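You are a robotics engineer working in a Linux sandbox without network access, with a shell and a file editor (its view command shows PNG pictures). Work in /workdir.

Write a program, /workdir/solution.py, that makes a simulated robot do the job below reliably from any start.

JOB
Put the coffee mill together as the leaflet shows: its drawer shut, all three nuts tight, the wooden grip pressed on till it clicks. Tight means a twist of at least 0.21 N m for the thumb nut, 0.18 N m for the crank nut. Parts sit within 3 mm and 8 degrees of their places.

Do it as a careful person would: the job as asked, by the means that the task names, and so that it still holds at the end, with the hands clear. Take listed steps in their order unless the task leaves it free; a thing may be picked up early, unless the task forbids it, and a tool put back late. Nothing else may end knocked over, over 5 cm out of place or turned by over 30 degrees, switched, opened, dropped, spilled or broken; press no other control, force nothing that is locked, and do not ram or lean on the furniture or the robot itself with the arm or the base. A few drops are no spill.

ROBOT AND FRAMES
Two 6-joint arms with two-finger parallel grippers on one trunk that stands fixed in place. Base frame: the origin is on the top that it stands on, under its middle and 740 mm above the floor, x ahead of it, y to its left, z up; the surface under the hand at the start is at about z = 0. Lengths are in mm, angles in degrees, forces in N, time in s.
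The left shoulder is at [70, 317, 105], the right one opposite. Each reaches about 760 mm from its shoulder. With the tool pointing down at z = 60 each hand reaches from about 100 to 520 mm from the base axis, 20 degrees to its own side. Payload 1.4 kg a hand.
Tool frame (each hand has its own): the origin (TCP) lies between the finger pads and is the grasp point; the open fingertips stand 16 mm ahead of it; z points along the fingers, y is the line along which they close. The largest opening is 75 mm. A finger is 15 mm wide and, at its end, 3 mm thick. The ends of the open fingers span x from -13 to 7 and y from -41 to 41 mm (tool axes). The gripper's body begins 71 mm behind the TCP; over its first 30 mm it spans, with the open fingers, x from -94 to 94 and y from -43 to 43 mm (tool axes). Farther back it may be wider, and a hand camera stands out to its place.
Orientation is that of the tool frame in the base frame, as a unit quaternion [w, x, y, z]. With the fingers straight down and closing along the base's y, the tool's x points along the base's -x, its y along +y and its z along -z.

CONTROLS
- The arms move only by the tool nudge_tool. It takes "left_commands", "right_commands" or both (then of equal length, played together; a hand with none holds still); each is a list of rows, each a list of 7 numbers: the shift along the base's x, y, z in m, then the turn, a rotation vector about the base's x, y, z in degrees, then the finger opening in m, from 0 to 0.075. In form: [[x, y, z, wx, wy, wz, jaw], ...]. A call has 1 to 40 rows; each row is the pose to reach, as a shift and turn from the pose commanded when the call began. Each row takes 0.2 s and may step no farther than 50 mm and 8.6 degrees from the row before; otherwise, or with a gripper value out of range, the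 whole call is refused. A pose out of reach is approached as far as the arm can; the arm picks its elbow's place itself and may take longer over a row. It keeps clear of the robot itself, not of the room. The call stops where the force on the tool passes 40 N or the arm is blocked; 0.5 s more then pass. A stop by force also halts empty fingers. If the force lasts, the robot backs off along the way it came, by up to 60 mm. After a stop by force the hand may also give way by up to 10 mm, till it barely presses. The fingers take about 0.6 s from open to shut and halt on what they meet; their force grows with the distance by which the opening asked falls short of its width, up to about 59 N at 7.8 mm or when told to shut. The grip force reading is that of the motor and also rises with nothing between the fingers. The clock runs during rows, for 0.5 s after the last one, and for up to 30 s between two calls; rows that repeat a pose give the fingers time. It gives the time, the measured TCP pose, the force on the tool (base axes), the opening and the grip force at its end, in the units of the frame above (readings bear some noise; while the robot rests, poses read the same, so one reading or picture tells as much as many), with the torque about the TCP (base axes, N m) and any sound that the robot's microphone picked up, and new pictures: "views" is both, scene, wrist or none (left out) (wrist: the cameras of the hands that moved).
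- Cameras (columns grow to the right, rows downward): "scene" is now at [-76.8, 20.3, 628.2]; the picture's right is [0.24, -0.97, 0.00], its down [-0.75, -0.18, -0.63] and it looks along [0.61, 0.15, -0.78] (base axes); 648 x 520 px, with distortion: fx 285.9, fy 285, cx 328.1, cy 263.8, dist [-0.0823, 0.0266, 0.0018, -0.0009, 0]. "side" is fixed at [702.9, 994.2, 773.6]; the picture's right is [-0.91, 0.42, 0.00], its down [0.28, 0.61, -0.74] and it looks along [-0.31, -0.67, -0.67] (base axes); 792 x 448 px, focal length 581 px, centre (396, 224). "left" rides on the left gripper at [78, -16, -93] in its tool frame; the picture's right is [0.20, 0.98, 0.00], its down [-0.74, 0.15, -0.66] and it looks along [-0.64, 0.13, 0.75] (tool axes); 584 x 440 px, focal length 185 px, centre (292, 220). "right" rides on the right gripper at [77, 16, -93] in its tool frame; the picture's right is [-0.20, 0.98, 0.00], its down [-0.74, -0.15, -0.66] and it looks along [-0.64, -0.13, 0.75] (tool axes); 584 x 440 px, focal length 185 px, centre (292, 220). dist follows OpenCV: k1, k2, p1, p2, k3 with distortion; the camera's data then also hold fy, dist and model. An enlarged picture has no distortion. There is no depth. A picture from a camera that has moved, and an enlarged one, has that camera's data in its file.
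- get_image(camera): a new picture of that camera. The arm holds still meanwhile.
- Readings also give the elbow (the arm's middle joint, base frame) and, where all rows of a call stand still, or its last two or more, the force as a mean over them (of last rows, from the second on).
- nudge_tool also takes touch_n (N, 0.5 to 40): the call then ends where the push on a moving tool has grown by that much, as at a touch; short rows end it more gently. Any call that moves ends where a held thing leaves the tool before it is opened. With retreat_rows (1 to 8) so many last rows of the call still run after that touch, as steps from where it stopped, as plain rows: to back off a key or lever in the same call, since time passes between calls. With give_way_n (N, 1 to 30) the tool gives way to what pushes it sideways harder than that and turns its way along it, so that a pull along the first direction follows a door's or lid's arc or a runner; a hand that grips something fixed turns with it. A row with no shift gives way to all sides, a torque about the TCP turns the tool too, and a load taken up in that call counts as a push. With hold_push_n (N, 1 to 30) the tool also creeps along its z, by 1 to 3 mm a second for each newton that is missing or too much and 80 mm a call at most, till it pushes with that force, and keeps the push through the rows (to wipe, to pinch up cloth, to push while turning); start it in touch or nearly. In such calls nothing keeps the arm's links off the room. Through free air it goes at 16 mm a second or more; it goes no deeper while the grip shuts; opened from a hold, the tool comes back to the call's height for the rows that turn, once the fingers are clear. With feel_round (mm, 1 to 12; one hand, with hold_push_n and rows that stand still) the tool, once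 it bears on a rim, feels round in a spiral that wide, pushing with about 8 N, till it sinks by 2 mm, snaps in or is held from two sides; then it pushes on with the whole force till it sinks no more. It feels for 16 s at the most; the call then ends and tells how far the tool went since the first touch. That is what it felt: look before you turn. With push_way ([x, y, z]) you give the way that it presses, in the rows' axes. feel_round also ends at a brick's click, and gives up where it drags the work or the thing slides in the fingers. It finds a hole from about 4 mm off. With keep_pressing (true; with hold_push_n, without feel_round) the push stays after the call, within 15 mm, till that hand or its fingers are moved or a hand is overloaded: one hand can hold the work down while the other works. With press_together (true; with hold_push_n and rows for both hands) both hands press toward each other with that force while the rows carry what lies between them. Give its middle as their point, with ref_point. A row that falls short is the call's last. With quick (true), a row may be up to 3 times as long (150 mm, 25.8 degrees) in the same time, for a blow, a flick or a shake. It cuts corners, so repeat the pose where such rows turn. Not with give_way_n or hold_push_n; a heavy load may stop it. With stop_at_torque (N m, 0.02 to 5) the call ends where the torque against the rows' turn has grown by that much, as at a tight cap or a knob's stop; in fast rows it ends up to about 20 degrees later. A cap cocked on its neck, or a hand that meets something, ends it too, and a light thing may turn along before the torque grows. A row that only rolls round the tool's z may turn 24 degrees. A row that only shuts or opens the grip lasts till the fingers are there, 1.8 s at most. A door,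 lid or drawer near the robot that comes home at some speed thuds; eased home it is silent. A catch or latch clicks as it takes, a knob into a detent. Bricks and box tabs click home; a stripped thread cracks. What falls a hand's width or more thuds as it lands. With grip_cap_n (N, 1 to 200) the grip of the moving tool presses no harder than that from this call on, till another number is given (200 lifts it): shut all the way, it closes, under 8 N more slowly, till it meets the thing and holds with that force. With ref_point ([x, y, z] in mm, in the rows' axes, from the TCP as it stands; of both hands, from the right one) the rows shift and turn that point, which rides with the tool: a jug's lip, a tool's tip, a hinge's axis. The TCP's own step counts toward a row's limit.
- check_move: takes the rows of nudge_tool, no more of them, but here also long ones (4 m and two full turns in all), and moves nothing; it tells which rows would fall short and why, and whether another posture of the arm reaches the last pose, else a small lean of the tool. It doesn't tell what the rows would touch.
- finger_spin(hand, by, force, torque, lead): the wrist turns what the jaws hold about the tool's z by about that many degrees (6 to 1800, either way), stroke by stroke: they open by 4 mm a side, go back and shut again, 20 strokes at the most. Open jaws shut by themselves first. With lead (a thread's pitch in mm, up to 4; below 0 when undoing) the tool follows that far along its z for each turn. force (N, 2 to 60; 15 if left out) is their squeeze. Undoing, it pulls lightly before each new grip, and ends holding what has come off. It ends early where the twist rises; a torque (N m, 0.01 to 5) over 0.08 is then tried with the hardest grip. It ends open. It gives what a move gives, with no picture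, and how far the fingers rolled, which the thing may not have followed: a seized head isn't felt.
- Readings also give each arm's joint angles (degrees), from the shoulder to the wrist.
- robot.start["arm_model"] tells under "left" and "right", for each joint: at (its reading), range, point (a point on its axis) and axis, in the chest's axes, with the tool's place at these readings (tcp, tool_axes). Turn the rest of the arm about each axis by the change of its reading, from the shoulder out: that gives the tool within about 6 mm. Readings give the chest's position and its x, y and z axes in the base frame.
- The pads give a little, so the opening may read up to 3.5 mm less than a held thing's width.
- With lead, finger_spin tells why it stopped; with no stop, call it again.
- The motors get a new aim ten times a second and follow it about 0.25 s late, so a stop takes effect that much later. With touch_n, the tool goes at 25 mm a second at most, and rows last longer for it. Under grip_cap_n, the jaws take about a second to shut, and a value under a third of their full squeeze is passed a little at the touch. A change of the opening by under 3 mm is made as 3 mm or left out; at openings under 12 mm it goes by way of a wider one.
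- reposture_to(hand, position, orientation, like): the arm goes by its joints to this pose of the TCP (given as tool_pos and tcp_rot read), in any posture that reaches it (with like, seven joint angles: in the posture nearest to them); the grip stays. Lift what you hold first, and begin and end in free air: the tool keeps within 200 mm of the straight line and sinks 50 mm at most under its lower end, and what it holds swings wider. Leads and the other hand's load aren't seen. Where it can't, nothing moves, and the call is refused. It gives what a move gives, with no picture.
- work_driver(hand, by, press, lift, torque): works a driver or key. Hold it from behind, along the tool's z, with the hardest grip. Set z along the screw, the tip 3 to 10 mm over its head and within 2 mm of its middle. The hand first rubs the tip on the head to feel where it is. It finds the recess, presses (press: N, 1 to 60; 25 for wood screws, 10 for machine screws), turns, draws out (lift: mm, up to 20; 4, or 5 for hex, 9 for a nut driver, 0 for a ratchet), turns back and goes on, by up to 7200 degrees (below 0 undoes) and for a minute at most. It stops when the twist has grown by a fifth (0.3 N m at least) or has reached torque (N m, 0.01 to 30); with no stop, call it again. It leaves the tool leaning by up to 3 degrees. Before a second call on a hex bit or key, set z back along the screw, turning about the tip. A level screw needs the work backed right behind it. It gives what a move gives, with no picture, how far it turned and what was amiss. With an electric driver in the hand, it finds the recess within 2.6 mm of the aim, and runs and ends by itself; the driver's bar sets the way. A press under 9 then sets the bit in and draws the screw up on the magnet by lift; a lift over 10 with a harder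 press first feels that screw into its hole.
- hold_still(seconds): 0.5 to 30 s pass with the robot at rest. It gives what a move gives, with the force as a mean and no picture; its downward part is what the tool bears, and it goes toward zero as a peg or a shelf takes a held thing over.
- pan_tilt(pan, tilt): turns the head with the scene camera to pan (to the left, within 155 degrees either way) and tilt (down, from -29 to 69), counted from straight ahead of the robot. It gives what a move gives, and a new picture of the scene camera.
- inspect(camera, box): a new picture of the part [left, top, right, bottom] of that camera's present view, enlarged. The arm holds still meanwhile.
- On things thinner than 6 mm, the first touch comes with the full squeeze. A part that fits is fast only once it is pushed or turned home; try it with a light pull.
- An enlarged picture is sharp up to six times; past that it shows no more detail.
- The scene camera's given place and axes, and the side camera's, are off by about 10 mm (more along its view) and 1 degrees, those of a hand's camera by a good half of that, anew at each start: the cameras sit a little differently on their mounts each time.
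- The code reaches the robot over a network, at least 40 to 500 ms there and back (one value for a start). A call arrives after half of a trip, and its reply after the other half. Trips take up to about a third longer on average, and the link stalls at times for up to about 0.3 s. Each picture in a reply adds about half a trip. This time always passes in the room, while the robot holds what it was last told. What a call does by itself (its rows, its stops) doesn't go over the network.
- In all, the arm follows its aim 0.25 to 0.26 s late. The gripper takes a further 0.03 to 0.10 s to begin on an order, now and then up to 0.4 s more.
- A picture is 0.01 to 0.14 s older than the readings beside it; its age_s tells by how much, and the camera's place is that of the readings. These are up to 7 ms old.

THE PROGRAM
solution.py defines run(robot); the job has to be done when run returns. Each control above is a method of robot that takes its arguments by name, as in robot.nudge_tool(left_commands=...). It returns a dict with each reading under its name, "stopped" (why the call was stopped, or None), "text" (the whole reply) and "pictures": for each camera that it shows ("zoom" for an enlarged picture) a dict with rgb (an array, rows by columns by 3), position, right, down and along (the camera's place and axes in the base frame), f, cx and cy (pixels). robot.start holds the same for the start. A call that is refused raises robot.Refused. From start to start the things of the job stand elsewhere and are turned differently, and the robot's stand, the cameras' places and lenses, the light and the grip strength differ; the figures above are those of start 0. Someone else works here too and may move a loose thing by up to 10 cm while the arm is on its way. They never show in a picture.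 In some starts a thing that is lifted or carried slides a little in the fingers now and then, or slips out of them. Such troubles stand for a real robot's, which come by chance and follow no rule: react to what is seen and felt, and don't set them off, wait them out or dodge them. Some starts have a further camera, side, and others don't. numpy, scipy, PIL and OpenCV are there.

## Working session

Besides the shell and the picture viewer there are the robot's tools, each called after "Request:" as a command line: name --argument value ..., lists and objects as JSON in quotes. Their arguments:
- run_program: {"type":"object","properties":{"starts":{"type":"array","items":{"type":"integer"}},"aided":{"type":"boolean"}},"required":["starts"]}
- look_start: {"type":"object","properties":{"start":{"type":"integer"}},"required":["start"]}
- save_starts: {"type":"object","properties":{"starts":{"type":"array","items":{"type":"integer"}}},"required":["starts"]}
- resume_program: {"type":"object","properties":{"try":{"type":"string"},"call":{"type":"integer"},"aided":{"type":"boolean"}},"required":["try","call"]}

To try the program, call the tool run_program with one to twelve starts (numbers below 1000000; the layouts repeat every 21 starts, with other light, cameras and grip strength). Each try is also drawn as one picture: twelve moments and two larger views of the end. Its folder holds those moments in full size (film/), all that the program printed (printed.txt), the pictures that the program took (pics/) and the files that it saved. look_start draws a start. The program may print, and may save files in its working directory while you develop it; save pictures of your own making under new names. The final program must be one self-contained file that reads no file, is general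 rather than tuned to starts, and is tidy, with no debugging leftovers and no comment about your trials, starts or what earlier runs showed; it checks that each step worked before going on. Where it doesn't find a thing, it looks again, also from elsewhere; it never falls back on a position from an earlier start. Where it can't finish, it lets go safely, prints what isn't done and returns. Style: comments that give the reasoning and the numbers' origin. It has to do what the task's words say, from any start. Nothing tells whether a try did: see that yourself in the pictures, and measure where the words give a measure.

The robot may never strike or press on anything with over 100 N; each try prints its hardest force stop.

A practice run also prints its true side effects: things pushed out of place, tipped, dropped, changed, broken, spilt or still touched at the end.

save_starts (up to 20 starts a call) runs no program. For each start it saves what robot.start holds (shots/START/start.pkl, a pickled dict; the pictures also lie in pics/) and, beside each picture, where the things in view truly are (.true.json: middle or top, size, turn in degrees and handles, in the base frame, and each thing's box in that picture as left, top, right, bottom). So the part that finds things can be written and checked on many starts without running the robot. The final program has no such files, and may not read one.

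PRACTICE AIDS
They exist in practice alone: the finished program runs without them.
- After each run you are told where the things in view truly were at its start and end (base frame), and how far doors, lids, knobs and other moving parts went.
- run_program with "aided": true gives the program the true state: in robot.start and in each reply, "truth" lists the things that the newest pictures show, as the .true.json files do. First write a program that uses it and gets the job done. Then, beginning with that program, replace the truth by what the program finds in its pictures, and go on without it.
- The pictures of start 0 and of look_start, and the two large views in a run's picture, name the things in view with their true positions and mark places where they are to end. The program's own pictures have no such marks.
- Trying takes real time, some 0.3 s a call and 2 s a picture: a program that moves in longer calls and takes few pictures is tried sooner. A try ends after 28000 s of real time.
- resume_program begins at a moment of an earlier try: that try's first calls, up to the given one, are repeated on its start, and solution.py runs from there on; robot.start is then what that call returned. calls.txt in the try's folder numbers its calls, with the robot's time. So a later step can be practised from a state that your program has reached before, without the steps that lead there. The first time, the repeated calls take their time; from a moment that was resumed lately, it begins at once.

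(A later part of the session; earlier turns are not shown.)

```bash
cd /workdir && cat src/k_plan.py
```

```text
# --------------------------------------------------------------------------------------
# Planning: which arm, which grasp, from which side; and what has to make way first.
# --------------------------------------------------------------------------------------

class Way:
    """One way to do something. `goal` is the pose of the thing to which the grasp applies;
    `balls` is the room that the arm needs, and `blockers` are the loose things in it."""

    def __init__(self, side, grasp, goal, score, balls, blockers):
        self.side, self.grasp, self.goal = side, grasp, goal
        self.score, self.balls, self.blockers = score, balls, blockers
        self.extra = self.helper = self.turn = None


def ranked(ways):
    return sorted(filter(None, ways), key=lambda way: -way.score)


def best(ways):
    return next(iter(ranked(ways)), None)


class Judge:
    """Rates runs of tool poses. Fixed things rule a run out; loose ones only cost, since they can be moved.
    `mill` stands for the case and its parts, when the question is about another place or stage."""

    def __init__(self, bench, skip=(), mill=None):
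        things = [thing for thing in bench.things if thing not in skip and not thing.holder]
        fixed = [thing.blocks() for thing in things if not thing.loose and (mill is None or thing.seat is None and thing.kind is not CASE)]
        self.rooms = {side: Room(side, bench.bearings.mount(side)[:3, 3], fixed + (mill or []), None, bench.surroundings()) for side in SIDES}
        loose = [(thing, block) for thing in things if thing.loose for block in thing.blocks()]
        self.owners, self.blocks = [thing for thing, _ in loose], np.reshape([block for _, block in loose], (-1, 9))

    def in_the_way(self, balls):
        """The loose things within 5 mm of these balls, and the clearance of the rest."""
        near = np.nonzero(blocks_near(self.blocks, balls))[0]
        gaps = gaps_to(self.blocks[near], balls).min(0)
        return list(dict.fromkeys(self.owners[k] for k in near[gaps < 5])), gaps[gaps >= 5].min(initial=99)

    def rate(self, side, grasp, goal, poses, gap=None, load=None):
        """The way through these poses, or None. A load counts at the first of them."""
        joints = []
        for T in poses:
            q = solve_arm(side, T)
            if q is None or (q < JOINT_LOW + 1).any() or (q > JOINT_HIGH - 1).any():
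                return None
            joints.append(q)
        room, swept, clear = self.rooms[side], [], 12.0
        for q in joints:
            swept.append(room.balls(q, grasp.opening if gap is None else gap, None if swept else load))
            gaps = room.gaps(q, swept[-1])
            # The fingers have to come close; only the rest of the arm earns by its clearance.
            clear = min(clear, gaps[:FINGERS.start].min(), gaps[FINGERS.stop:].min())
            if clear < 2 or gaps[FINGERS].min() < -0.5:
                return None
        swept, joints = np.vstack(swept), np.array(joints)
        blockers, rest = self.in_the_way(swept)
        spare = min((joints - JOINT_LOW).min(), (JOINT_HIGH - joints).min(), 20)
        score = min(clear, rest) + 0.4 * spare - 0.03 * np.abs(joints[0, 4:]).sum() - grasp.cost - 20 * len(blockers)
        return Way(side, grasp, goal, score, swept, blockers)

    def picks(self, kind, T, side, grasp):
        """The ways to take a thing at T with this arm and grasp, best first."""
        if norm(T[:2, 3] - ARM_FOOT[side][:2]) > 860:
            return []
        ways = []
        for turn in likes(kind, T):
            tool = T @ turn @ grasp.tool
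            poses = [tool, backed_off(tool, 40)] + [shifted(tool, 40 * Z)] * (kind is SPINDLE)
            ways.append(self.rate(side, grasp, T @ turn, poses))
        return ranked(ways)


def longest_arc(ways):
    """The longest unbroken run among ways that go once round, 10 degrees apart; 120 degrees are enough."""
    runs = [list(itertools.takewhile(bool, (ways + ways)[k:k + 13])) for k in range(len(ways))]
    return max(runs, key=lambda run: (len(run), sum(way.score for way in run)))


class Planner(Survey):
    def fitting_ways(self, kind, C, seats=None, crank=0.0):
        """For each arm and grasp, the best way to put a part on."""
        fitting, judge = FITTINGS[kind], Judge(self, mill=mill_blocks(C, kind, crank))
        seats = seats or [seat_of(kind, crank) @ turn for turn in likes(kind)]
        heights = [fitting.hover - fitting.seat, fitting.gates[-1] - fitting.seat, fitting.release - fitting.seat]
        return ranked(best(judge.rate(side, grasp, seat, [shifted(C @ seat @ grasp.tool, h * Z) for h in heights], grasp.width + 10) for seat in seats)
                      for side in SIDES for grasp in GRASPS[kind])

    def facings(self, kind, C, side, grasp, judge, stud=0.0):
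        """The ways to hold a nut, from all sides in the order in which it is turned."""
        fitting = FITTINGS[kind]
        seats = [seat_of(kind, stud=stud) @ flat(0, 0, -turn) for turn in range(0, 360, 10)]
        return [judge.rate(side, grasp, seat, [shifted(C @ seat @ grasp.tool, h * Z) for h in (0, fitting.release - fitting.seat + 4)], grasp.width + 10)
                for seat in seats]

    def stroke_way(self, kind, C, judge, arc):
        """The way to put a nut on in the middle of an arc and to turn it through that; `extra` is its span."""
        if len(arc) < 5:
            return None
        span, grasp, fitting = 10 * (len(arc) - 1), arc[0].grasp, FITTINGS[kind]
        goal = arc[0].goal @ flat(0, 0, -span / 2)
        way = judge.rate(arc[0].side, grasp, goal, [shifted(C @ goal @ grasp.tool, (fitting.hover - fitting.seat) * Z)], grasp.width + 10)
        if way:
            way.extra, way.score = span, np.mean([each.score for each in arc]) + span / 6
            way.balls = np.vstack([way.balls] + [each.balls for each in arc[::2]])
            way.blockers = judge.in_the_way(way.balls)[0]
        return way

    def thumb_nut_ways(self, C, stud):
        judge = Judge(self, mill=mill_blocks(C, THUMB_NUT))
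        return ranked(self.stroke_way(THUMB_NUT, C, judge, longest_arc(self.facings(THUMB_NUT, C, side, grasp, judge, stud)))
                      for side in SIDES for grasp in GRASPS[THUMB_NUT])

    def crank_grasp_ways(self, C, crank, grasps, before):
        """Ways to come at the crank's pin or grip along the fingers."""
        judge, P = Judge(self, mill=mill_blocks(C, before, crank)), C @ seat_of(CRANK, crank)
        return ranked(judge.rate(side, grasp, P, [P @ grasp.tool, P @ grasp.tool @ pose((0, 0, -40))], max(grasp.opening, 34))
                      for side in SIDES for grasp in grasps)

    def crank_nut_ways(self, C, crank):
        """The spindle would turn along, so the other hand has to hold the crank's pin: that is each way's `helper`."""
        judge, helpers, ways = Judge(self, mill=mill_blocks(C, CRANK_NUT, crank)), self.crank_grasp_ways(C, crank, PIN_GRASPS, CRANK_NUT), []
        for side, grasp in itertools.product(SIDES, GRASPS[CRANK_NUT][4:]):
            around, found = self.facings(CRANK_NUT, C, side, grasp, judge), []
            for helper in [helper for helper in helpers if helper.side != side][:12:2] if any(around) else ():
                arc = longest_arc([way if way and least_gap(way.balls[::3], helper.balls[::2]) > 22 else None for way in around])
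                way = self.stroke_way(CRANK_NUT, C, judge, arc)
                if way:
                    way.helper, way.score = helper, way.score + helper.score / 2
                    found.append(way)
            ways.append(best(found))
        return ranked(ways)

    def grip_ways(self, C, crank):
        """The ways to put the grip on its pin; none unless it can be squeezed home there as well."""
        return self.crank_grasp_ways(C, crank, SQUEEZES, None) and self.fitting_ways(GRIP, C, crank=crank)

    def drawer_ways(self, C):
        """The drawer is set on the plinth and pushed in till `extra` mm are left and the fingers near the case."""
        judge, ways = Judge(self, [self.the(DRAWER)], mill_blocks(C, DRAWER)), []
        for side, grasp in itertools.product(SIDES, GRASPS[DRAWER]):
            load = balls_of(DRAWER)
            load[:, :3] = apply(inv(grasp.tool), load[:, :3])
            for left in (34, 48, 60, 72):
                start, end = (C @ DRAWER_SEAT @ pose((0, -out, 0)) @ grasp.tool for out in (104, left))
                way = judge.rate(side, grasp, DRAWER_SEAT, [shifted(start, 4 * Z), shifted(start, 30 * Z), end, backed_off(end, 35)], grasp.width + 10, load)
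                if way:
                    way.extra, way.score = left, way.score - left / 12
                    ways.append(way)
                    break
        return ranked(ways)

    def shutting_ways(self, C, left):
        judge = Judge(self, [self.the(DRAWER)], mill_blocks(C, DRAWER))
        ends = [C @ DRAWER_SEAT @ pose((0, -out, 0)) for out in (left + 6, 0)]
        return ranked(judge.rate(side, grasp, DRAWER_SEAT, [T for end in ends for T in (end @ grasp.tool, backed_off(end @ grasp.tool, 35))])
                      for side in SIDES for grasp in DRAWER_SHUTS)

    def suits_drawer(self, C):
        return bool(self.shutting_ways(C, 72) and self.drawer_ways(C))

    def suits_mill(self, C, span=50):
        """Whether every later step could be done with the case at C, and the nuts turned by `span` degrees a stroke."""
        spindle = self.the(SPINDLE)
        judge = Judge(self, [spindle])
        cranks = sorted(range(0, 360, 45), key=lambda crank: apply(C @ seat_of(GRIP, crank), (0, 0, 0))[0])
        return (all(any(way.extra >= span for way in self.thumb_nut_ways(C, stud)) for stud in (-STUD_OUT, STUD_OUT))
                and any(judge.picks(SPINDLE, spindle.T, way.side, way.grasp) for way in self.fitting_ways(SPINDLE, C))
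                and all(self.fitting_ways(kind, C) for kind in (BURR, WASHER, HOPPER, LOCK_RING))
                and any(way.extra >= span for crank in cranks for way in self.crank_nut_ways(C, crank))
                and any(self.grip_ways(C, crank) for crank in cranks))

    def case_move(self, suits):
        """The least troublesome slide of the case to a place that suits, or None."""
        C, judge = self.bearings.case(), Judge(self, mill=[])
        # Its outline with the drawer's knob, as balls that stand 12 mm out for the slide's wandering.
        rim = np.array([(x, y, 22) for x in np.linspace(-68, 68, 8) for y in np.linspace(-75, 54, 8) if abs(x) > 60 or not -70 < y < 50])
        fixed = np.vstack([judge.rooms["left"].solids, judge.rooms["left"].column, *self.surroundings()])
        options = []
        for dx, dy, turn in itertools.product(range(-210, 211, 35), range(-210, 211, 35), range(-100, 101, 25)):
            goal = flat(C[0, 3] + dx, C[1, 3] + dy, yaw_of(C) + turn)
            near, far = sorted(norm(goal[:2, 3] - foot[:2]) for foot in ARM_FOOT.values())
            if 230 < near < 440 and far < 740 and (dx or dy or turn):
                steps = [between(C, goal, share) for share in np.linspace(0, 1, 2 + int(math.hypot(dx, dy) / 30 + abs(turn) / 15))]
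                balls = np.c_[np.vstack([apply(T, rim) for T in steps[1:]]), np.full(len(rim) * (len(steps) - 1), 22.0)]
                if gaps_to(fixed, balls).min() > 0 and self.on_table(balls[:, :3]).min() > 30:
                    # A stud behind the hopper is hard to get at, so they should stand side by side as the arm sees them.
                    askew = abs(unit(min((goal[:3, 3] - foot for foot in ARM_FOOT.values()), key=norm)) @ goal[:3, 0])
                    cost = math.hypot(dx, dy) / 12 + abs(turn) / 8 + abs(near - 340) / 8 + 12 * askew + 8 * len(judge.in_the_way(balls)[0])
                    options.append((cost, steps, balls))
        refused = []
        for _, steps, balls in sorted(options, key=lambda option: option[0]):
            goal = steps[-1]
            if any(distance < 40 and angle < 20 for distance, angle in (apart(goal, T) for T in refused)):
                continue
            way = best(judge.rate(side, grasp, goal, [T @ grasp.tool for T in steps] + [shifted(T @ grasp.tool, 35 * Z) for T in (C, goal)])
                       for side in SIDES for grasp in CASE_GRASPS)
            if way and suits(goal):
                way.balls = np.vstack([way.balls, balls])
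                way.blockers = judge.in_the_way(way.balls)[0]
                return way
            refused += [goal] * bool(way)
            if len(refused) > 30:
                break
        return None

    def spots(self, thing, keep_out, sides):
        """Free places on the table, the handiest for these arms first."""
        radius = thing.kind.radius if tilt_of(thing.kind.stances[0]) < 20 else thing.kind.height / 2 + 4
        cells = np.array([(x, y, 10, radius) for x in range(-60, 700, 25) for y in range(-800, 801, 25)], float)
        cells = cells[self.on_table(cells) > radius + 35]
        blocks = [other.blocks() for other in self.things if other is not thing and not other.holder]
        blocks += [placed_blocks(POLE, np.eye(4)), *self.surroundings()] + [placed_blocks(FOOT, flat(*foot[:2])) for foot in ARM_FOOT.values()]
        free = gaps_to(np.vstack(blocks), cells).min(1)
        if keep_out is not None:
            low = keep_out[keep_out[:, 2] - keep_out[:, 3] < thing.kind.height + 15]
            gaps = np.linalg.norm(cells[:, None, :2] - low[:, :2], axis=2) - low[:, 3]
            free = np.minimum(free, gaps.min(1, initial=999) - radius + 8)
        reaches = np.array([np.linalg.norm(cells[:, :2] - ARM_FOOT[side][:2], axis=1) for side in sides])
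        cost = (np.maximum(np.abs(reaches - 370) - 70, 0).sum(0) + 0.15 * np.linalg.norm(cells[:, :2] - thing.middle[:2], axis=1) - 2 * np.minimum(free, 60)
                + 2 * np.maximum(170 - np.linalg.norm(cells[:, :2] - self.the(CASE).middle[:2], axis=1), 0))
        taken = []
        for k in np.argsort(cost):
            if free[k] > 20 and reaches.max(0)[k] < 660 and all(norm(cells[k, :2] - before) > 45 for before in taken):
                taken.append(cells[k, :2])
                yield cells[k, :2]

    def put_aside_way(self, thing, holds, wanted=(), keep_out=None):
        """How to put a thing down so that one of the wanted ways can take it from there. `holds` are the
        ways in which it can be picked up now. Gives the hold and the put, or None."""
        kind, judge, found = thing.kind, Judge(self, [thing]), []
        stance = kind.stances[0]
        stance = pose(-apply(stance, kind.middle) * (1, 1, 0)) @ stance
        for sides in dict.fromkeys(frozenset([hold.side] + [way.side for way in wanted[:1]]) for hold in holds):
            feasible = 0
            for spot in itertools.islice(self.spots(thing, keep_out, sides), 30):
                onward, count = {}, len(found)
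                for hold, yaw in itertools.product([hold for hold in holds if hold.side in sides], ROUND):
                    T = flat(*spot, yaw) @ stance
                    put = judge.rate(hold.side, hold.grasp, T, [T @ hold.grasp.tool, backed_off(T @ hold.grasp.tool, 40)])
                    if put and not put.blockers:
                        key = yaw % (kind.period or 1) if tilt_of(stance) < 20 else yaw
                        if key not in onward:
                            onward[key] = max((pick.score + way.score for way in wanted for pick in judge.picks(kind, T, way.side, way.grasp)[:1]
                                               if not pick.blockers), default=None if wanted else 0)
                        if onward[key] is not None:
                            found.append((hold.score + put.score + onward[key] - feasible, hold, put))
                feasible += len(found) > count
                if feasible == 4:
                    break
        return max(found, key=lambda option: option[0])[1:] if found else None

    def rake_way(self, thing):
        """With the hand rolled over, the camera no longer limits the lean and the arm reaches some 40 mm
        farther. A corner of the shut fingers then drops into a hole and draws the thing in by `extra`."""
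        judge, ways = Judge(self, [thing]), []
        corners = np.array([(x, y, FINGER_TIP[2]) for x in (-5.5, 5.4) for y in (-2.9, 2.9)])
        for side, (hole, radius), roll, lean in itertools.product(SIDES, HOOKS.get(thing.kind, ()), (-65, 65, -80, 80), range(40, 66, 3)):
            hole = apply(thing.T, hole)
            if norm(hole - ARM_FOOT[side]) < 600:
                continue
            outward = unit((hole - ARM_FOOT[side]) * (1, 1, 0))
            R = tool_rot(heading(outward), lean) @ rz(roll)
            corner = min(corners @ R.T, key=lambda point: point[2])
            tool = pose(hole + max(9 - radius, -radius / 3) * outward - 0.4 * radius * Z - corner, R)
            lane = np.array([(*(thing.middle - share * outward)[:2], 10, thing.kind.radius) for share in (15, 30)])
            way = judge.rate(side, Grasp(0, inv(thing.T) @ tool, lean / 2, 0), thing.T, [tool, backed_off(tool, 30), shifted(tool, -35 * outward)])
            if way:
                way.extra, way.balls = -35 * outward, np.vstack([way.balls, lane])
                way.blockers = judge.in_the_way(way.balls)[0]
                ways.append(way)
        return best(ways)

    def swing_way(self, crank, turn, grasps, before):
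        """The hold that takes the crank farthest through a turn; `extra` is the tool's poses on the way."""
        C, ways = self.bearings.case(), []
        marks = np.linspace(0, turn, math.ceil(abs(turn) / 12) + 1)[1:]
        judges = [Judge(self, mill=mill_blocks(C, before, crank + mark)) for mark in marks]
        for start, share in itertools.product(self.crank_grasp_ways(C, crank, grasps, before)[:40], (0, 0.7)):
            way = Way(start.side, start.grasp, start.goal, start.score, start.balls, [])
            way.extra = []
            for mark, judge in zip(marks, judges):
                # The pin turns between the pads, so the hand needn't turn all the way with the crank.
                P = C @ seat_of(CRANK, crank + mark)
                tool = turned(P @ start.grasp.tool, (share - 1) * mark * Z, apply(P, (CRANK_THROW, 0, 0)))
                step = judge.rate(start.side, start.grasp, P, [tool, tool @ pose((0, 0, -30))], 40)
                if not step or step.blockers:
                    break
                way.extra.append(tool)
                way.score, way.balls, way.turn = way.score + 10, np.vstack([way.balls, step.balls]), mark
            ways += [way] * bool(way.extra)
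        return best(ways)
```

```bash
cd /workdir && cat src/l_hands.py
```

```text
# --------------------------------------------------------------------------------------
# Taking, moving and putting down.
# --------------------------------------------------------------------------------------

class Hands(Planner):
    def begin(self, way):
        """Give the way's arm, with the other one out of its way."""
        arm = self.arms[way.side]
        self.park(arm.other, avoid=way.balls)
        return arm

    def settle(self, arm, T, within=0.45, tries=6):
        """The joints stick and stop some 0.5 mm off, at random; nudge them till the TCP is at T."""
        for _ in range(tries):
            if norm((T[:3, 3] - arm.T[:3, 3]) * (1, 1, 0.5)) < within:
                return
            arm.trim(0.7)
            arm.play([arm.command_for(T)] * 2)

    def sink(self, arm, T, speed=25):
        """Lower the hand to T. Gives whether it got there: the joints' friction alone leaves it
        up to 1.2 mm short, and beyond that the arm bears on something with 3 N for each mm."""
        arm.line(T, speed=speed, rest=1)
        if 1.0 < arm.T[2, 3] - T[2, 3] < 2.0:
            arm.line(shifted(T, -1.5 * Z), speed=speed, rest=1)
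        return arm.T[2, 3] - T[2, 3] < 1.0

    def come_in(self, arm, T, via):
        """The last of the way to a grasp, after the hand's droop has been made good."""
        arm.trim()
        arm.line(via, T, speed=60, rest=1)
        if norm(arm.T[:3, 3] - T[:3, 3]) > 4:
            arm.line(via, speed=60)
            raise Trouble("the fingers met something")
        self.settle(arm, T, 0.9, 2)

    def close_on(self, arm, grasp, what, back=None):
        """The pads give, so the opening reads about a millimetre under the width."""
        arm.grip(0)
        if abs(arm.gap - grasp.width + 1) > 3:
            arm.grip(grasp.opening)
            arm.line(backed_off(arm.aimed, 30) if back is None else back, speed=60)
            raise Trouble(f"the fingers missed the {what}")

    def approach(self, arm, thing, way, distance=40):
        """Come near a thing on the table and look at it. Gives the way's goal as the hand's camera has it."""
        self.travel(arm, backed_off(way.goal @ way.grasp.tool, distance), way.grasp.opening)
        seen = self.sight_loose(thing, arm.side)
        if seen is None:
            self.forget(thing)
            raise Trouble(f"the {thing.kind.name} isn't where it was")
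        before, T = thing.T, levelled(thing.kind, seen[1].T, thing.T)
        thing.lying, thing.doubt = shifted(T, (before - T)[2, 3] * Z), 3.0
        distance, angle = apart(before, thing.lying)
        if distance > 20 + thing.kind.radius / 5 or angle > 15:
            raise Trouble(f"the {thing.kind.name} has been moved")
        return T @ inv(before) @ way.goal

    def take_thing(self, thing, way):
        arm, grasp = self.begin(way), way.grasp
        seen = self.approach(arm, thing, way)
        T = seen @ grasp.tool
        self.come_in(arm, T, backed_off(T, 20))
        self.close_on(arm, grasp, thing.kind.name)
        # Closing, the pads have centred it between them.
        hold = inv(arm.T) @ seen
        arm.held, arm.grasp, thing.holder = thing, grasp, arm
        arm.hold = shifted(hold, -(hold @ grasp.tool)[1, 3] * Y)
        arm.line(shifted(arm.aimed, 40 * Z) if thing.kind is SPINDLE else backed_off(arm.aimed, 32), speed=60, rest=1)
        arm.trim()
        self.check_hold(arm)

    @staticmethod
    def check_grip(arm):
        if arm.gap < arm.grasp.width - 4.5:
            raise Trouble(f"the {arm.held.kind.name} has slipped out")

    def check_hold(self, arm):
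        """See that the thing is still in the fingers, and how."""
        self.check_grip(arm)
        return self.sight_held(arm) or self.sight_held(arm, slip=3)

    def let_go(self, arm, seat=None, more=10):
        thing = arm.held
        thing.seat, thing.holder, arm.held = seat, None, None
        arm.grip(min(75, arm.grasp.width + more))

    def put_down(self, arm, way):
        thing = arm.held
        self.travel(arm, backed_off(way.goal @ inv(arm.hold), 30))
        arm.trim()
        self.check_hold(arm)
        T = way.goal @ inv(arm.hold)
        arm.line(shifted(T, 5 * Z), speed=60)
        self.sink(arm, shifted(T, 0.5 * Z))
        thing.lying = levelled(thing.kind, thing.T, way.goal)
        thing.lying, thing.doubt = shifted(thing.lying, (way.goal - thing.lying)[2, 3] * Z), 3.0
        self.let_go(arm, more=14)
        arm.line(backed_off(arm.aimed, 35))
        arm.trim()

    def rake(self, thing, way):
        arm = self.begin(way)
        T = self.approach(arm, thing, way, 30) @ way.grasp.tool
        arm.trim()
        arm.line(shifted(T, 8 * Z), speed=40, rest=1)
        self.settle(arm, shifted(T, 8 * Z), 0.7, 3)
        arm.line(T, speed=20, rest=1)
        arm.line(shifted(T, way.extra), speed=25)
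        arm.line(backed_off(shifted(T, way.extra), 30), rest=1)
        thing.lying, thing.doubt = shifted(thing.lying, way.extra / 2), 9.0
        seen = self.sight_loose(thing, arm.side)
        if seen:
            self.lay(thing, *seen)
        else:
            self.forget(thing)
            raise Trouble(f"the {thing.kind.name} was lost from sight")

    def clear(self, way, keep_out=None, depth=0):
        """Move the first loose thing out of a way."""
        if depth > 2:
            raise Trouble("too much is in the way")
        self.shift(way.blockers[0], (), way.balls if keep_out is None else np.vstack([way.balls, keep_out]), depth + 1)

    def shift(self, thing, wanted=(), keep_out=None, depth=0):
        """Make one move toward having a thing where a wanted way can take it, or else out of the way."""
        judge = Judge(self, [thing])
        holds = ranked(way for side in SIDES for grasp in GRASPS[thing.kind] + SHIFTS.get(thing.kind, [])
                       for way in judge.picks(thing.kind, thing.T, side, grasp)[:1])
        way = holds[0] if holds else self.rake_way(thing)
        if way is None:
            raise Trouble(f"the {thing.kind.name} is out of reach")
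        if way.blockers:
            return self.clear(way, keep_out, depth)
        if not holds:
            return self.rake(thing, way)
        # A few of each arm's holds are enough to choose from.
        holds = [hold for side in SIDES for hold in [hold for hold in holds if hold.side == side and not hold.blockers][:4]]
        plan = self.put_aside_way(thing, holds, wanted, keep_out) or self.put_aside_way(thing, holds, (), keep_out)
        if plan is None:
            raise Trouble(f"there is no room for the {thing.kind.name}")
        self.take_thing(thing, plan[0])
        self.park(thing.holder.other, avoid=plan[1].balls)
        return self.put_down(thing.holder, plan[1])

    def put_away(self, arm):
        """Put what the hand holds down on a free spot."""
        hold = Way(arm.side, Grasp(arm.grasp.width, inv(arm.hold)), None, 0, None, [])
        plan = self.put_aside_way(arm.held, [hold])
        if plan is None:
            raise Trouble(f"there is no room for the {arm.held.kind.name}")
        self.put_down(arm, plan[1])

    def fetch(self, kind, find_ways):
        """Get a part into a hand such that one of the ways to put it on is open. Gives that way."""
        for _ in range(14):
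            ways = find_ways()
            if not ways:
                raise Trouble(f"no hand can put the {kind.name} on")
            arm = next((arm for arm in self.arms.values() if arm.held), None)
            if arm:
                way = best(way for way in ways if way.side == arm.side and way.grasp is arm.grasp and arm.held.kind is kind)
                if way:
                    return way
                self.put_away(arm)
            things = [thing for thing in self.things if thing.kind is kind and thing.seat is None]
            if ways[0].blockers and ways[0].blockers[0] not in things:
                self.clear(ways[0])
                continue
            # Putting it down and taking it anew is worth 12 points of a way's score.
            good = [way for way in ways if set(way.blockers) <= set(things) and (way.score > ways[0].score - 12 or kind is SPINDLE)]
            options = [(way.score + pick.score, thing, way, pick) for thing in things for judge in [Judge(self, [thing])]
                       for way in good for pick in judge.picks(kind, thing.T, way.side, way.grasp)[:1]]
            if options:
                _, thing, way, pick = max(options, key=lambda option: option[0])
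                if not pick.blockers:
                    self.take_thing(thing, pick)
                    self.begin(way)
                    return way
                if thing.in_block:
                    self.clear(pick)
                    continue
            thing = min(things, key=lambda thing: norm(thing.middle - ARM_FOOT[ways[0].side]))
            if thing.in_block:
                raise Trouble("no hand reaches both the spindle and the case")
            self.shift(thing, good[:6] or ways[:1])
        raise Trouble(f"the {kind.name} couldn't be brought to hand")

    def slide_case(self, way):
        """The case drags with some 12 N, which bends the soft wrist by 10 degrees. So it goes by short
        steps, each aimed past its goal by most of what the joints are lagging."""
        arm, grasp = self.begin(way), way.grasp
        self.travel(arm, shifted(self.bearings.case() @ grasp.tool, 35 * Z), grasp.opening)
        self.find_case(arm.side)
        T = self.bearings.case() @ grasp.tool
        self.come_in(arm, T, shifted(T, 15 * Z))
        self.close_on(arm, grasp, CASE.name)
        hold = inv(arm.T) @ self.bearings.case()
        try:
            for _ in range(70):
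                now = arm.T @ hold
                now = flat(*now[:2, 3], yaw_of(now))
                self.bearings.forget_case(now, 6, 5)
                distance, angle = apart(now, way.goal)
                if distance < 5 and angle < 3 or arm.gap < grasp.width - 6:
                    break
                wanted = solve_arm(arm.side, between(now, way.goal, min(1, 12 / (distance + 1e-6), 5 / (angle + 1e-6))) @ inv(hold))
                aimed = solve_arm(arm.side, arm.aim)
                if wanted is None or aimed is None:
                    break
                aim = forward(arm.side, aimed + 0.9 * (wanted - arm.true_q))
                arm.play([between(arm.aim, aim, share) for share in (1 / 3, 2 / 3, 1)], pressing=True)
        finally:
            arm.line(arm.T, rest=1)
            arm.grip(grasp.opening)
            arm.line(shifted(arm.aimed, 35 * Z), rest=1)
            arm.trim()
        if not self.find_case(arm.side):
            self.park(arm)
            if not self.find_case("scene"):
                raise Trouble("the case was lost from sight")

    def place_case(self, *needs):
        """Have the case stand where the last of these needs is met; if it has to move, preferably an earlier one."""
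        for _ in range(20):
            if needs[-1](self.bearings.case()):
                return
            way = next(filter(None, map(self.case_move, needs)), None)
            if way is None:
                raise Trouble("there is no place for the case at which the hands can work")
            judge = Judge(self)
            for _ in range(12):
                way.blockers = judge.in_the_way(way.balls)[0]
                if not way.blockers:
                    self.slide_case(way)
                    break
                self.clear(way)
                judge = Judge(self)
        raise Trouble("the case couldn't be brought within reach")
```

```bash
cd /workdir && cat src/m_mill.py
```

```text
# --------------------------------------------------------------------------------------
# Putting the mill together. Each step may be begun again after any trouble.
# --------------------------------------------------------------------------------------

class Thread:
    """A nut is turned with the jaws `squeeze` mm under its width, so that they slip on it at 0.4 to
    0.55 N m. It is tight once the twist has stayed `rise` N m over its free value for `confirm` degrees."""

    def __init__(self, pitch, squeeze, rise, confirm):
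        self.pitch, self.squeeze, self.rise, self.confirm = pitch, squeeze, rise, confirm


THREADS = {THUMB_NUT: Thread(1.25, 6.2, 0.2, 40), CRANK_NUT: Thread(1.0, 9, 0.25, 220)}


class Mill(Hands):
    def seated(self, kind, stud=None):
        """The part of this kind that is on the mill, or on that stud; else None."""
        return next((thing for thing in self.things if thing.kind is kind and thing.seat is not None
                     and (stud is None or thing.seat[0, 3] * stud > 0)), None)

    @property
    def crank(self):
        """The way that the crank points, in the case's frame."""
        return yaw_of(self.the(CRANK).seat)

    def feel_in(self, arm, P):
        """Lower the held part to where it is let go; P is its pose when seated. The wrist is too soft
        to slide a part about, so it is dabbed down where the hole most likely is, and each miss rules
        out what lies around. Gives P as it was felt."""
        kind, fitting = arm.held.kind, FITTINGS[arm.held.kind]
        ticks = np.arange(-20, 21) * 0.35
        grid = np.stack(np.meshgrid(ticks, ticks, 0, indexing="ij"), -1)[:, :, 0]
        offsets, higher = grid @ rz(heading(arm.T[:3, 1]) - 90).T, 0.0

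        def tool(P, height):
            return shifted(P, (height + higher - fitting.seat) * Z) @ inv(arm.hold)

        def height():
            return arm.held.T[2, 3] - P[2, 3] + fitting.seat - higher

        for gate in fitting.gates:
            # The pads leave less doubt across the fingers than along them.
            belief = (1 + ((grid / (4.5 if kind is SPINDLE else 3, 1.8, 1)) ** 2).sum(2)) ** -3
            floor = max(gate - 7, fitting.release)
            for dab, twist in enumerate(itertools.cycle(fitting.twists if gate == fitting.gates[-1] else (0,))):
                landed = offsets.reshape(-1, 3)[ndimage.gaussian_filter(belief, fitting.capture / 0.7).argmax()]
                aim = shifted(P, landed) @ flat(0, 0, twist)
                if dab or gate == fitting.gates[0]:
                    # Coming from above, the joints have taken up their play before the last step.
                    arm.line(tool(aim, gate + 8), tool(aim, gate + 3), speed=40, rest=1)
                    self.settle(arm, tool(aim, gate + 3), max(0.5, fitting.capture / 2.5), 3)
                    landed = (arm.held.T - P)[:3, 3] * (1, 1, 0)
                if self.sink(arm, tool(aim, gate - 3)):
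                    self.sink(arm, tool(aim, floor))
                self.check_grip(arm)
                if height() < floor + 2.2:
                    break
                if dab == 11:
                    raise Trouble(f"the {kind.name} doesn't go on")
                belief *= 1 - 0.85 * np.exp(-(((offsets - landed) ** 2).sum(2) / fitting.capture ** 2) ** 2)
                higher = min(higher + max(height() - gate, 0), 4)
                arm.line(tool(aim, gate + 5), speed=40)
            P = aim
        if floor > fitting.release:
            self.sink(arm, tool(P, fitting.release), 40)
        if height() > fitting.release + 3:
            raise Trouble(f"the {kind.name} sticks on its way")
        return P

    def rise(self, arm, by):
        arm.trim()
        while by > 5 and slack(arm.side, shifted(arm.aimed, by * Z)) < -3:
            by -= 3
        arm.line(shifted(arm.aimed, max(by, 1) * Z), speed=70, rest=1)

    def put_on(self, kind, find_ways):
        """Fetch a part, put it on and open the fingers. Gives the way in which that was done."""
        way, fitting = self.fetch(kind, find_ways), FITTINGS[kind]
        arm = self.arms[way.side]
        self.travel(arm, shifted(self.bearings.case() @ way.goal, (fitting.hover - fitting.seat) * Z) @ inv(arm.hold))
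        arm.trim()
        self.check_hold(arm)
        if not self.find_case(arm.side):
            self.find_case("scene")
        P = self.bearings.case() @ way.goal
        if kind is SPINDLE:
            self.sight_tilt(arm)
        if kind is GRIP:
            self.sight_crank(arm.side)
            P = pose(apply(self.the(CRANK).T, (CRANK_THROW, 0, 10)), P[:3, :3])
        try:
            P = inv(self.bearings.case()) @ self.feel_in(arm, P)
        except Trouble:
            self.rise(arm, fitting.hover - arm.held.T[2, 3])
            raise
        # A nut rests where its thread begins, and the grip where it begins to bind.
        self.let_go(arm, shifted(P, (fitting.release - fitting.seat) * Z) if kind in (*THREADS, GRIP) else pose(way.goal[:3, 3], P[:3, :3]))
        return way

    def fit(self, kind, find_ways=None):
        """Put on a part that needs no fastening, and see that it has got to its seat."""
        fitting = FITTINGS[kind]
        if not self.seated(kind):
            arm = self.arms[self.put_on(kind, find_ways or (lambda: self.fitting_ways(kind, self.bearings.case()))).side]
            self.rise(arm, fitting.hover - fitting.release)
            self.check_seat(self.seated(kind), arm)

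    def check_seat(self, thing, arm):
        self.sight_seated(thing, arm.side, (1, 1, 2), (1, 1, 2))

    def fit_crank(self):
        """Of the four ways in which it fits the spindle's square, one in which the nut can be tightened is liked best."""
        C, first = self.bearings.case(), yaw_of(self.the(SPINDLE).seat)
        worth = {crank: max((way.extra for way in self.crank_nut_ways(C, crank)), default=0) / 4 for crank in first + np.arange(0, 360, 90)}

        def find_ways():
            ways = []
            for crank, bonus in worth.items():
                for way in self.fitting_ways(CRANK, self.bearings.case(), [seat_of(CRANK, crank)]):
                    way.score += bonus
                    ways.append(way)
            return ranked(ways)

        self.fit(CRANK, find_ways)

    def set_crank(self, seat):
        grip = self.seated(GRIP)
        if grip:
            grip.seat = seat @ inv(self.the(CRANK).seat) @ grip.seat
        self.the(CRANK).seat = seat

    def sight_crank(self, name):
        """It turns freely, and droops by some 4 degrees until its nut is tight."""
        for turn in (5, 20):
            fit = self.sight_seated(self.the(CRANK), name, 1.0, (2, 2, turn))
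            if fit:
                self.set_crank(inv(self.bearings.case()) @ fit.T)
                return True
        return False

    def reach_crank(self, way):
        """Bring the open fingers around the crank's pin or grip. Gives the arm."""
        arm, point = self.arms[way.side], way.grasp.tool[:3, 3]
        T = way.goal @ way.grasp.tool
        self.travel(arm, T @ pose((0, 0, -40)), max(way.grasp.opening, 34))
        self.sight_crank(arm.side)
        moved = apply(self.the(CRANK).T, point) - T[:3, 3]
        if norm(moved) > 15:
            raise Trouble("the crank has turned")
        self.come_in(arm, shifted(T, moved), shifted(T, moved) @ pose((0, 0, -25)))
        return arm

    def leave_crank(self, arm, opening):
        arm.grip(max(opening, 34))
        arm.line(arm.aimed @ pose((0, 0, -35)), speed=70, rest=1)
        arm.trim()

    def swing_crank(self, goals, before):
        """Turn the crank till it points the nearest of these ways."""
        for _ in range(8):
            turns = sorted((wrap(goal - self.crank) for goal in goals), key=abs)
            if abs(turns[0]) < 4:
                return
            grasps = KNOB_GRASPS if self.seated(GRIP) else PIN_GRASPS
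            way = next(filter(None, (self.swing_way(self.crank, turn, grasps, before) for turn in turns)), None)
            if way is None:
                break
            self.begin(way)
            arm = self.reach_crank(way)
            self.close_on(arm, way.grasp, CRANK.name, arm.aimed @ pose((0, 0, -35)))
            droop = (arm.aimed - way.goal @ way.grasp.tool)[2, 3] * Z
            try:
                arm.line(*(shifted(T, droop) for T in way.extra), speed=70, rest=1)
                self.set_crank(flat(0, 0, way.turn) @ self.the(CRANK).seat)
            finally:
                self.leave_crank(arm, way.grasp.opening)
            self.sight_crank(arm.side)
        raise Trouble("the crank can't be turned to where it is wanted")

    def screw(self, nut, way, helper=None):
        """Turn a nut clockwise, stroke by stroke, till it is tight. The open fingers are around it."""
        arm, thread, fitting = self.arms[way.side], THREADS[nut.kind], FITTINGS[nut.kind]
        width, span, rows = way.grasp.width, way.extra, math.ceil(way.extra / 15)
        turns = span / 2 * np.cos(np.linspace(0, math.pi, rows + 1))
        P, free, strained = pose(nut.T[:3, 3], (self.bearings.case() @ way.goal)[:3, :3]), [], 0
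        # Both nuts run down in about six turns.
        for stroke in range(math.ceil(9.5 * 360 / span)):
            # The hand sinks with the thread, and bears down by 0.7 mm more so that the thread takes.
            sinking = min(thread.pitch * span / 360, P[2, 3] - fitting.seat)
            arc = [arm.command_for(P @ flat(0, 0, turn, (turn / span - 0.5) * (sinking + 0.7)) @ way.grasp.tool) for turn in turns]
            back = [arm.aim] * 2 + arc[-2::-1] if stroke else arc[rows // 2::-1]
            arm.play(back + arc[:1] * 3 + arc[1:], [width + 9] * (len(back) + 1) + [width - thread.squeeze] * (rows + 2), quick=True)
            if abs(arm.gap - width + 1) > 3.5:
                raise Trouble(f"the fingers lost the {nut.kind.name}")
            # Where the nut has drawn the hand, there its axis lies.
            P = shifted(P, 0.4 * (arm.T - arm.aimed)[:3, 3] * (1, 1, 0) - sinking * Z)
            nut.seat[2, 3] = P[2, 3]
            if arm.twist > np.median(free or [0.07]) + thread.rise:
                strained += 1
            else:
                free, strained = free + [arm.twist], 0
            self.stroked(nut, arm, helper, stroke)
            if (strained - 1) * span >= thread.confirm:
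                return
            # The nut levels the crank, which lifts its pin; the other hand goes along.
            if helper and abs((helper.T - helper.aimed)[2, 3]) > 1.2:
                helper.play([shifted(helper.aim, (helper.T - helper.aimed)[2, 3] * Z)])
        raise Trouble(f"the {nut.kind.name} doesn't get tight")

    def stroked(self, *a):
        pass

    def fasten(self, kind, find_ways, stud=None):
        """Put a nut on and tighten it."""
        def middle():
            return pose(self.seated(kind, stud).T[:3, 3], (self.bearings.case() @ way.goal)[:3, :3]) @ way.grasp.tool

        if self.seated(kind, stud):
            way = best(find_ways())
            if way is None or way.blockers:
                raise Trouble(f"no hand can turn the {kind.name}")
            arm, T = self.begin(way), middle()
            self.travel(arm, shifted(T, 22 * Z), way.grasp.opening)
            self.come_in(arm, T, shifted(T, 12 * Z))
        else:
            way = self.put_on(kind, find_ways)
        arm, nut, helper = self.arms[way.side], self.seated(kind, stud), None
        try:
            if way.helper:
                helper = self.reach_crank(way.helper)
                self.close_on(helper, way.helper.grasp, CRANK.name, helper.aimed @ pose((0, 0, -35)))
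            self.screw(nut, way, helper)
        finally:
            arm.trim()
            arm.grip(way.grasp.width + 10)
            arm.line(middle(), speed=200)
            self.rise(arm, 24)
            if helper and helper.jaw == 0:
                self.leave_crank(helper, 34)
        nut.seat[2, 3] = FITTINGS[kind].seat
        self.check_seat(nut, arm)

    def fasten_thumb_nut(self, stud):
        self.fasten(THUMB_NUT, lambda: self.thumb_nut_ways(self.bearings.case(), stud), stud)

    def turn_crank_till(self, suits, before):
        """Swing the crank, unless it points a way that suits already."""
        if not suits(self.crank):
            nearest = sorted(self.crank + np.arange(-165, 181, 15), key=lambda crank: abs(crank - self.crank))
            # A way suits only with 15 degrees to spare, since the swing isn't exact.
            goals = list(itertools.islice((crank for crank in nearest if suits(crank) and suits(crank + 15 * np.sign(crank - self.crank))), 1))
            if goals:
                self.swing_crank([goals[0] + 7 * np.sign(goals[0] - self.crank)], before)

    def fasten_crank_nut(self):
        def find_ways(crank=None):
            return self.crank_nut_ways(self.bearings.case(), self.crank if crank is None else crank)

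        self.sight_crank("scene")
        if not any(arm.held for arm in self.arms.values()):
            self.turn_crank_till(lambda crank: any(way.extra >= 60 for way in find_ways(crank)), CRANK_NUT)
        self.fasten(CRANK_NUT, find_ways)
        self.set_crank(seat_of(CRANK, self.crank))

    def fit_grip(self):
        """The soft wrist can't press it on, so the jaws squeeze it down against the crank's underside."""
        self.sight_crank("scene")
        if not self.seated(GRIP):
            if not any(arm.held for arm in self.arms.values()):
                self.turn_crank_till(lambda crank: self.grip_ways(self.bearings.case(), crank), GRIP)
            arm = self.arms[self.put_on(GRIP, lambda: self.grip_ways(self.bearings.case(), self.crank)).side]
            self.rise(arm, 30)
        way = best(self.crank_grasp_ways(self.bearings.case(), self.crank, SQUEEZES, None))
        if way is None:
            raise Trouble("no hand can press the grip on")
        self.begin(way)
        arm = self.reach_crank(way)
        try:
            clicked = "click" in arm.play([arm.aim] * 5, 0)["text"]
            height = arm.gap
        finally:
            self.leave_crank(arm, 75)
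        if not clicked and abs(height - way.grasp.width + 1) > 1.5:
            raise Trouble("the grip doesn't click home")
        self.the(GRIP).seat = seat_of(GRIP, self.crank)

    def insert_drawer(self):
        """Its back end is set on the plinth's ledge, which is level with the opening's floor, and pushed in."""
        if self.seated(DRAWER):
            return
        way = self.fetch(DRAWER, lambda: self.drawer_ways(self.bearings.case()))
        arm = self.arms[way.side]

        def tool(aside, out, up):
            return self.bearings.case() @ DRAWER_SEAT @ pose((aside, -out, up)) @ inv(arm.hold)

        self.travel(arm, tool(0, 104, 30))
        arm.trim()
        self.check_hold(arm)
        if not self.find_case(arm.side):
            self.find_case("scene")
        # The opening leaves 2.8 mm on either side, and 4 above.
        for aside, up in ((0, 0.5), (0, -2), (2.5, 0), (-2.5, 0), (0, 3)):
            arm.line(tool(aside, 104, up + 3), tool(aside, 104, up), speed=40, rest=1)
            self.settle(arm, tool(aside, 104, up), 0.9, 2)
            for out in (90, 82, way.extra):
                T = tool(aside * (out > 80), out, up * (out > 80))
                arm.line(T, speed=35, rest=1)
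                if abs((T - arm.T)[:3, 3] @ self.bearings.case()[:3, 1]) > 4:
                    break
            else:
                self.check_grip(arm)
                self.let_go(arm, DRAWER_SEAT @ pose((0, -way.extra, 0)))
                arm.line(backed_off(arm.aimed, 35), speed=70, rest=1)
                arm.trim()
                return
            arm.line(tool(aside, 104, up + 1), speed=40)
        self.rise(arm, 30)
        raise Trouble("the drawer doesn't go in")

    def sight_drawer(self, name):
        """Gives how far it stands aside and out, or None."""
        drawer = self.the(DRAWER)
        fit = self.sight_seated(drawer, name, (2, 4, 0.7), (1.5, 0.3, 1.5))
        if fit is None:
            return None
        drawer.seat = inv(self.bearings.case()) @ fit.T
        return (drawer.seat - DRAWER_SEAT)[:2, 3] * (1, -1)

    def shut_drawer(self):
        drawer = self.the(DRAWER)
        way = best(self.shutting_ways(self.bearings.case(), (DRAWER_SEAT - drawer.seat)[1, 3]))
        if way is None:
            raise Trouble("no hand can shut the drawer")
        for _ in range(4):
            if way.blockers:
                self.clear(way)
                way.blockers = Judge(self).in_the_way(way.balls)[0]
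        arm, grasp = self.begin(way), way.grasp
        # Shut fingers come down 5 mm before the knob.
        at_knob = pose((0, 0 if grasp.width else -5, 0)) @ grasp.tool
        self.travel(arm, backed_off(drawer.T @ at_knob, 35), grasp.opening)
        self.find_case(arm.side)
        self.sight_drawer(arm.side)
        T = pose(apply(drawer.T, at_knob[:3, 3]), (self.bearings.case() @ at_knob)[:3, :3])
        self.come_in(arm, T, backed_off(T, 18))
        if grasp.width:
            self.close_on(arm, grasp, "drawer's knob")
        # 3 mm past its place takes up the joints' friction and doesn't yet move the case.
        near, home = (self.bearings.case() @ DRAWER_SEAT @ pose((0, -out, 0)) @ grasp.tool for out in (6, -3))
        try:
            if (DRAWER_SEAT - drawer.seat)[1, 3] > 8:
                arm.line(near, speed=50)
            arm.line(home, speed=15, rest=2)
            drawer.seat = DRAWER_SEAT
        finally:
            arm.trim()
            arm.grip(grasp.opening)
            arm.line(backed_off(shifted(arm.aimed, -3 * self.bearings.case()[:3, 1]), 35), speed=60, rest=1)
        self.find_case(arm.side)
        off = self.sight_drawer(arm.side)
        if off is not None and (off[1] > 2 or grasp.width and abs(off[0]) > 2.3):
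            raise Trouble("the drawer isn't home")

    def recover(self):
        """After a trouble: take fresh readings, and give up for lost what has left the fingers."""
        for arm in self.arms.values():
            arm.trim()
            arm.play([arm.aim])
            if arm.held and arm.gap < arm.grasp.width - 4.5:
                self.things.remove(arm.held)
                arm.held = None

    def insist(self, step, *arguments):
        for attempt in range(6):
            try:
                if attempt:
                    self.recover()
                if step != self.survey:
                    self.check_things()
                return step(*arguments)
            except Trouble as trouble:
                print(f"Trouble: {trouble}")
                self.troubled(trouble)
                last = trouble
        raise last

    def troubled(self, trouble):
        pass

    def steps(self):
        # A slide isn't exact, so its goal has to suit with something to spare.
        def roomy(C):
            return self.suits_mill(C, 70)

        def suits_both(C):
            return self.suits_drawer(C) and roomy(C)

        return [("find the parts", self.survey),
                ("make way for the drawer", self.place_case, suits_both, self.suits_drawer),
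                ("put the drawer in", self.insert_drawer),
                ("shut the drawer", self.shut_drawer),
                ("bring the case within reach", self.place_case, roomy, self.suits_mill),
                *((f"put the {kind.name} on", self.fit, kind) for kind in (BURR, SPINDLE, WASHER, CONE, SLEEVE, HOPPER)),
                ("tighten the first thumb nut", self.fasten_thumb_nut, -STUD_OUT),
                ("tighten the second thumb nut", self.fasten_thumb_nut, STUD_OUT),
                *((f"put the {kind.name} on", self.fit, kind) for kind in (COVER, GRIND_RING, LOCK_RING)),
                ("put the crank arm on", self.fit_crank),
                ("tighten the crank nut", self.fasten_crank_nut),
                ("press the wooden grip on", self.fit_grip)]

    def stand_clear(self):
        """Put down whatever is held, and draw both hands back."""
        for arm in self.arms.values():
            try:
                self.recover()
                if arm.held:
                    self.put_away(arm)
                self.park(arm)
            except Trouble as trouble:
                print(f"The {arm.side} hand couldn't be cleared: {trouble}")


def run(robot):
    mill = Mill(robot)
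    steps = mill.steps()
    try:
        while steps:
            mill.insist(*steps[0][1:])
            print("Done:", steps.pop(0)[0])
    except Trouble:
        print("Not done:", "; ".join(step[0] for step in steps))
    mill.stand_clear()
```

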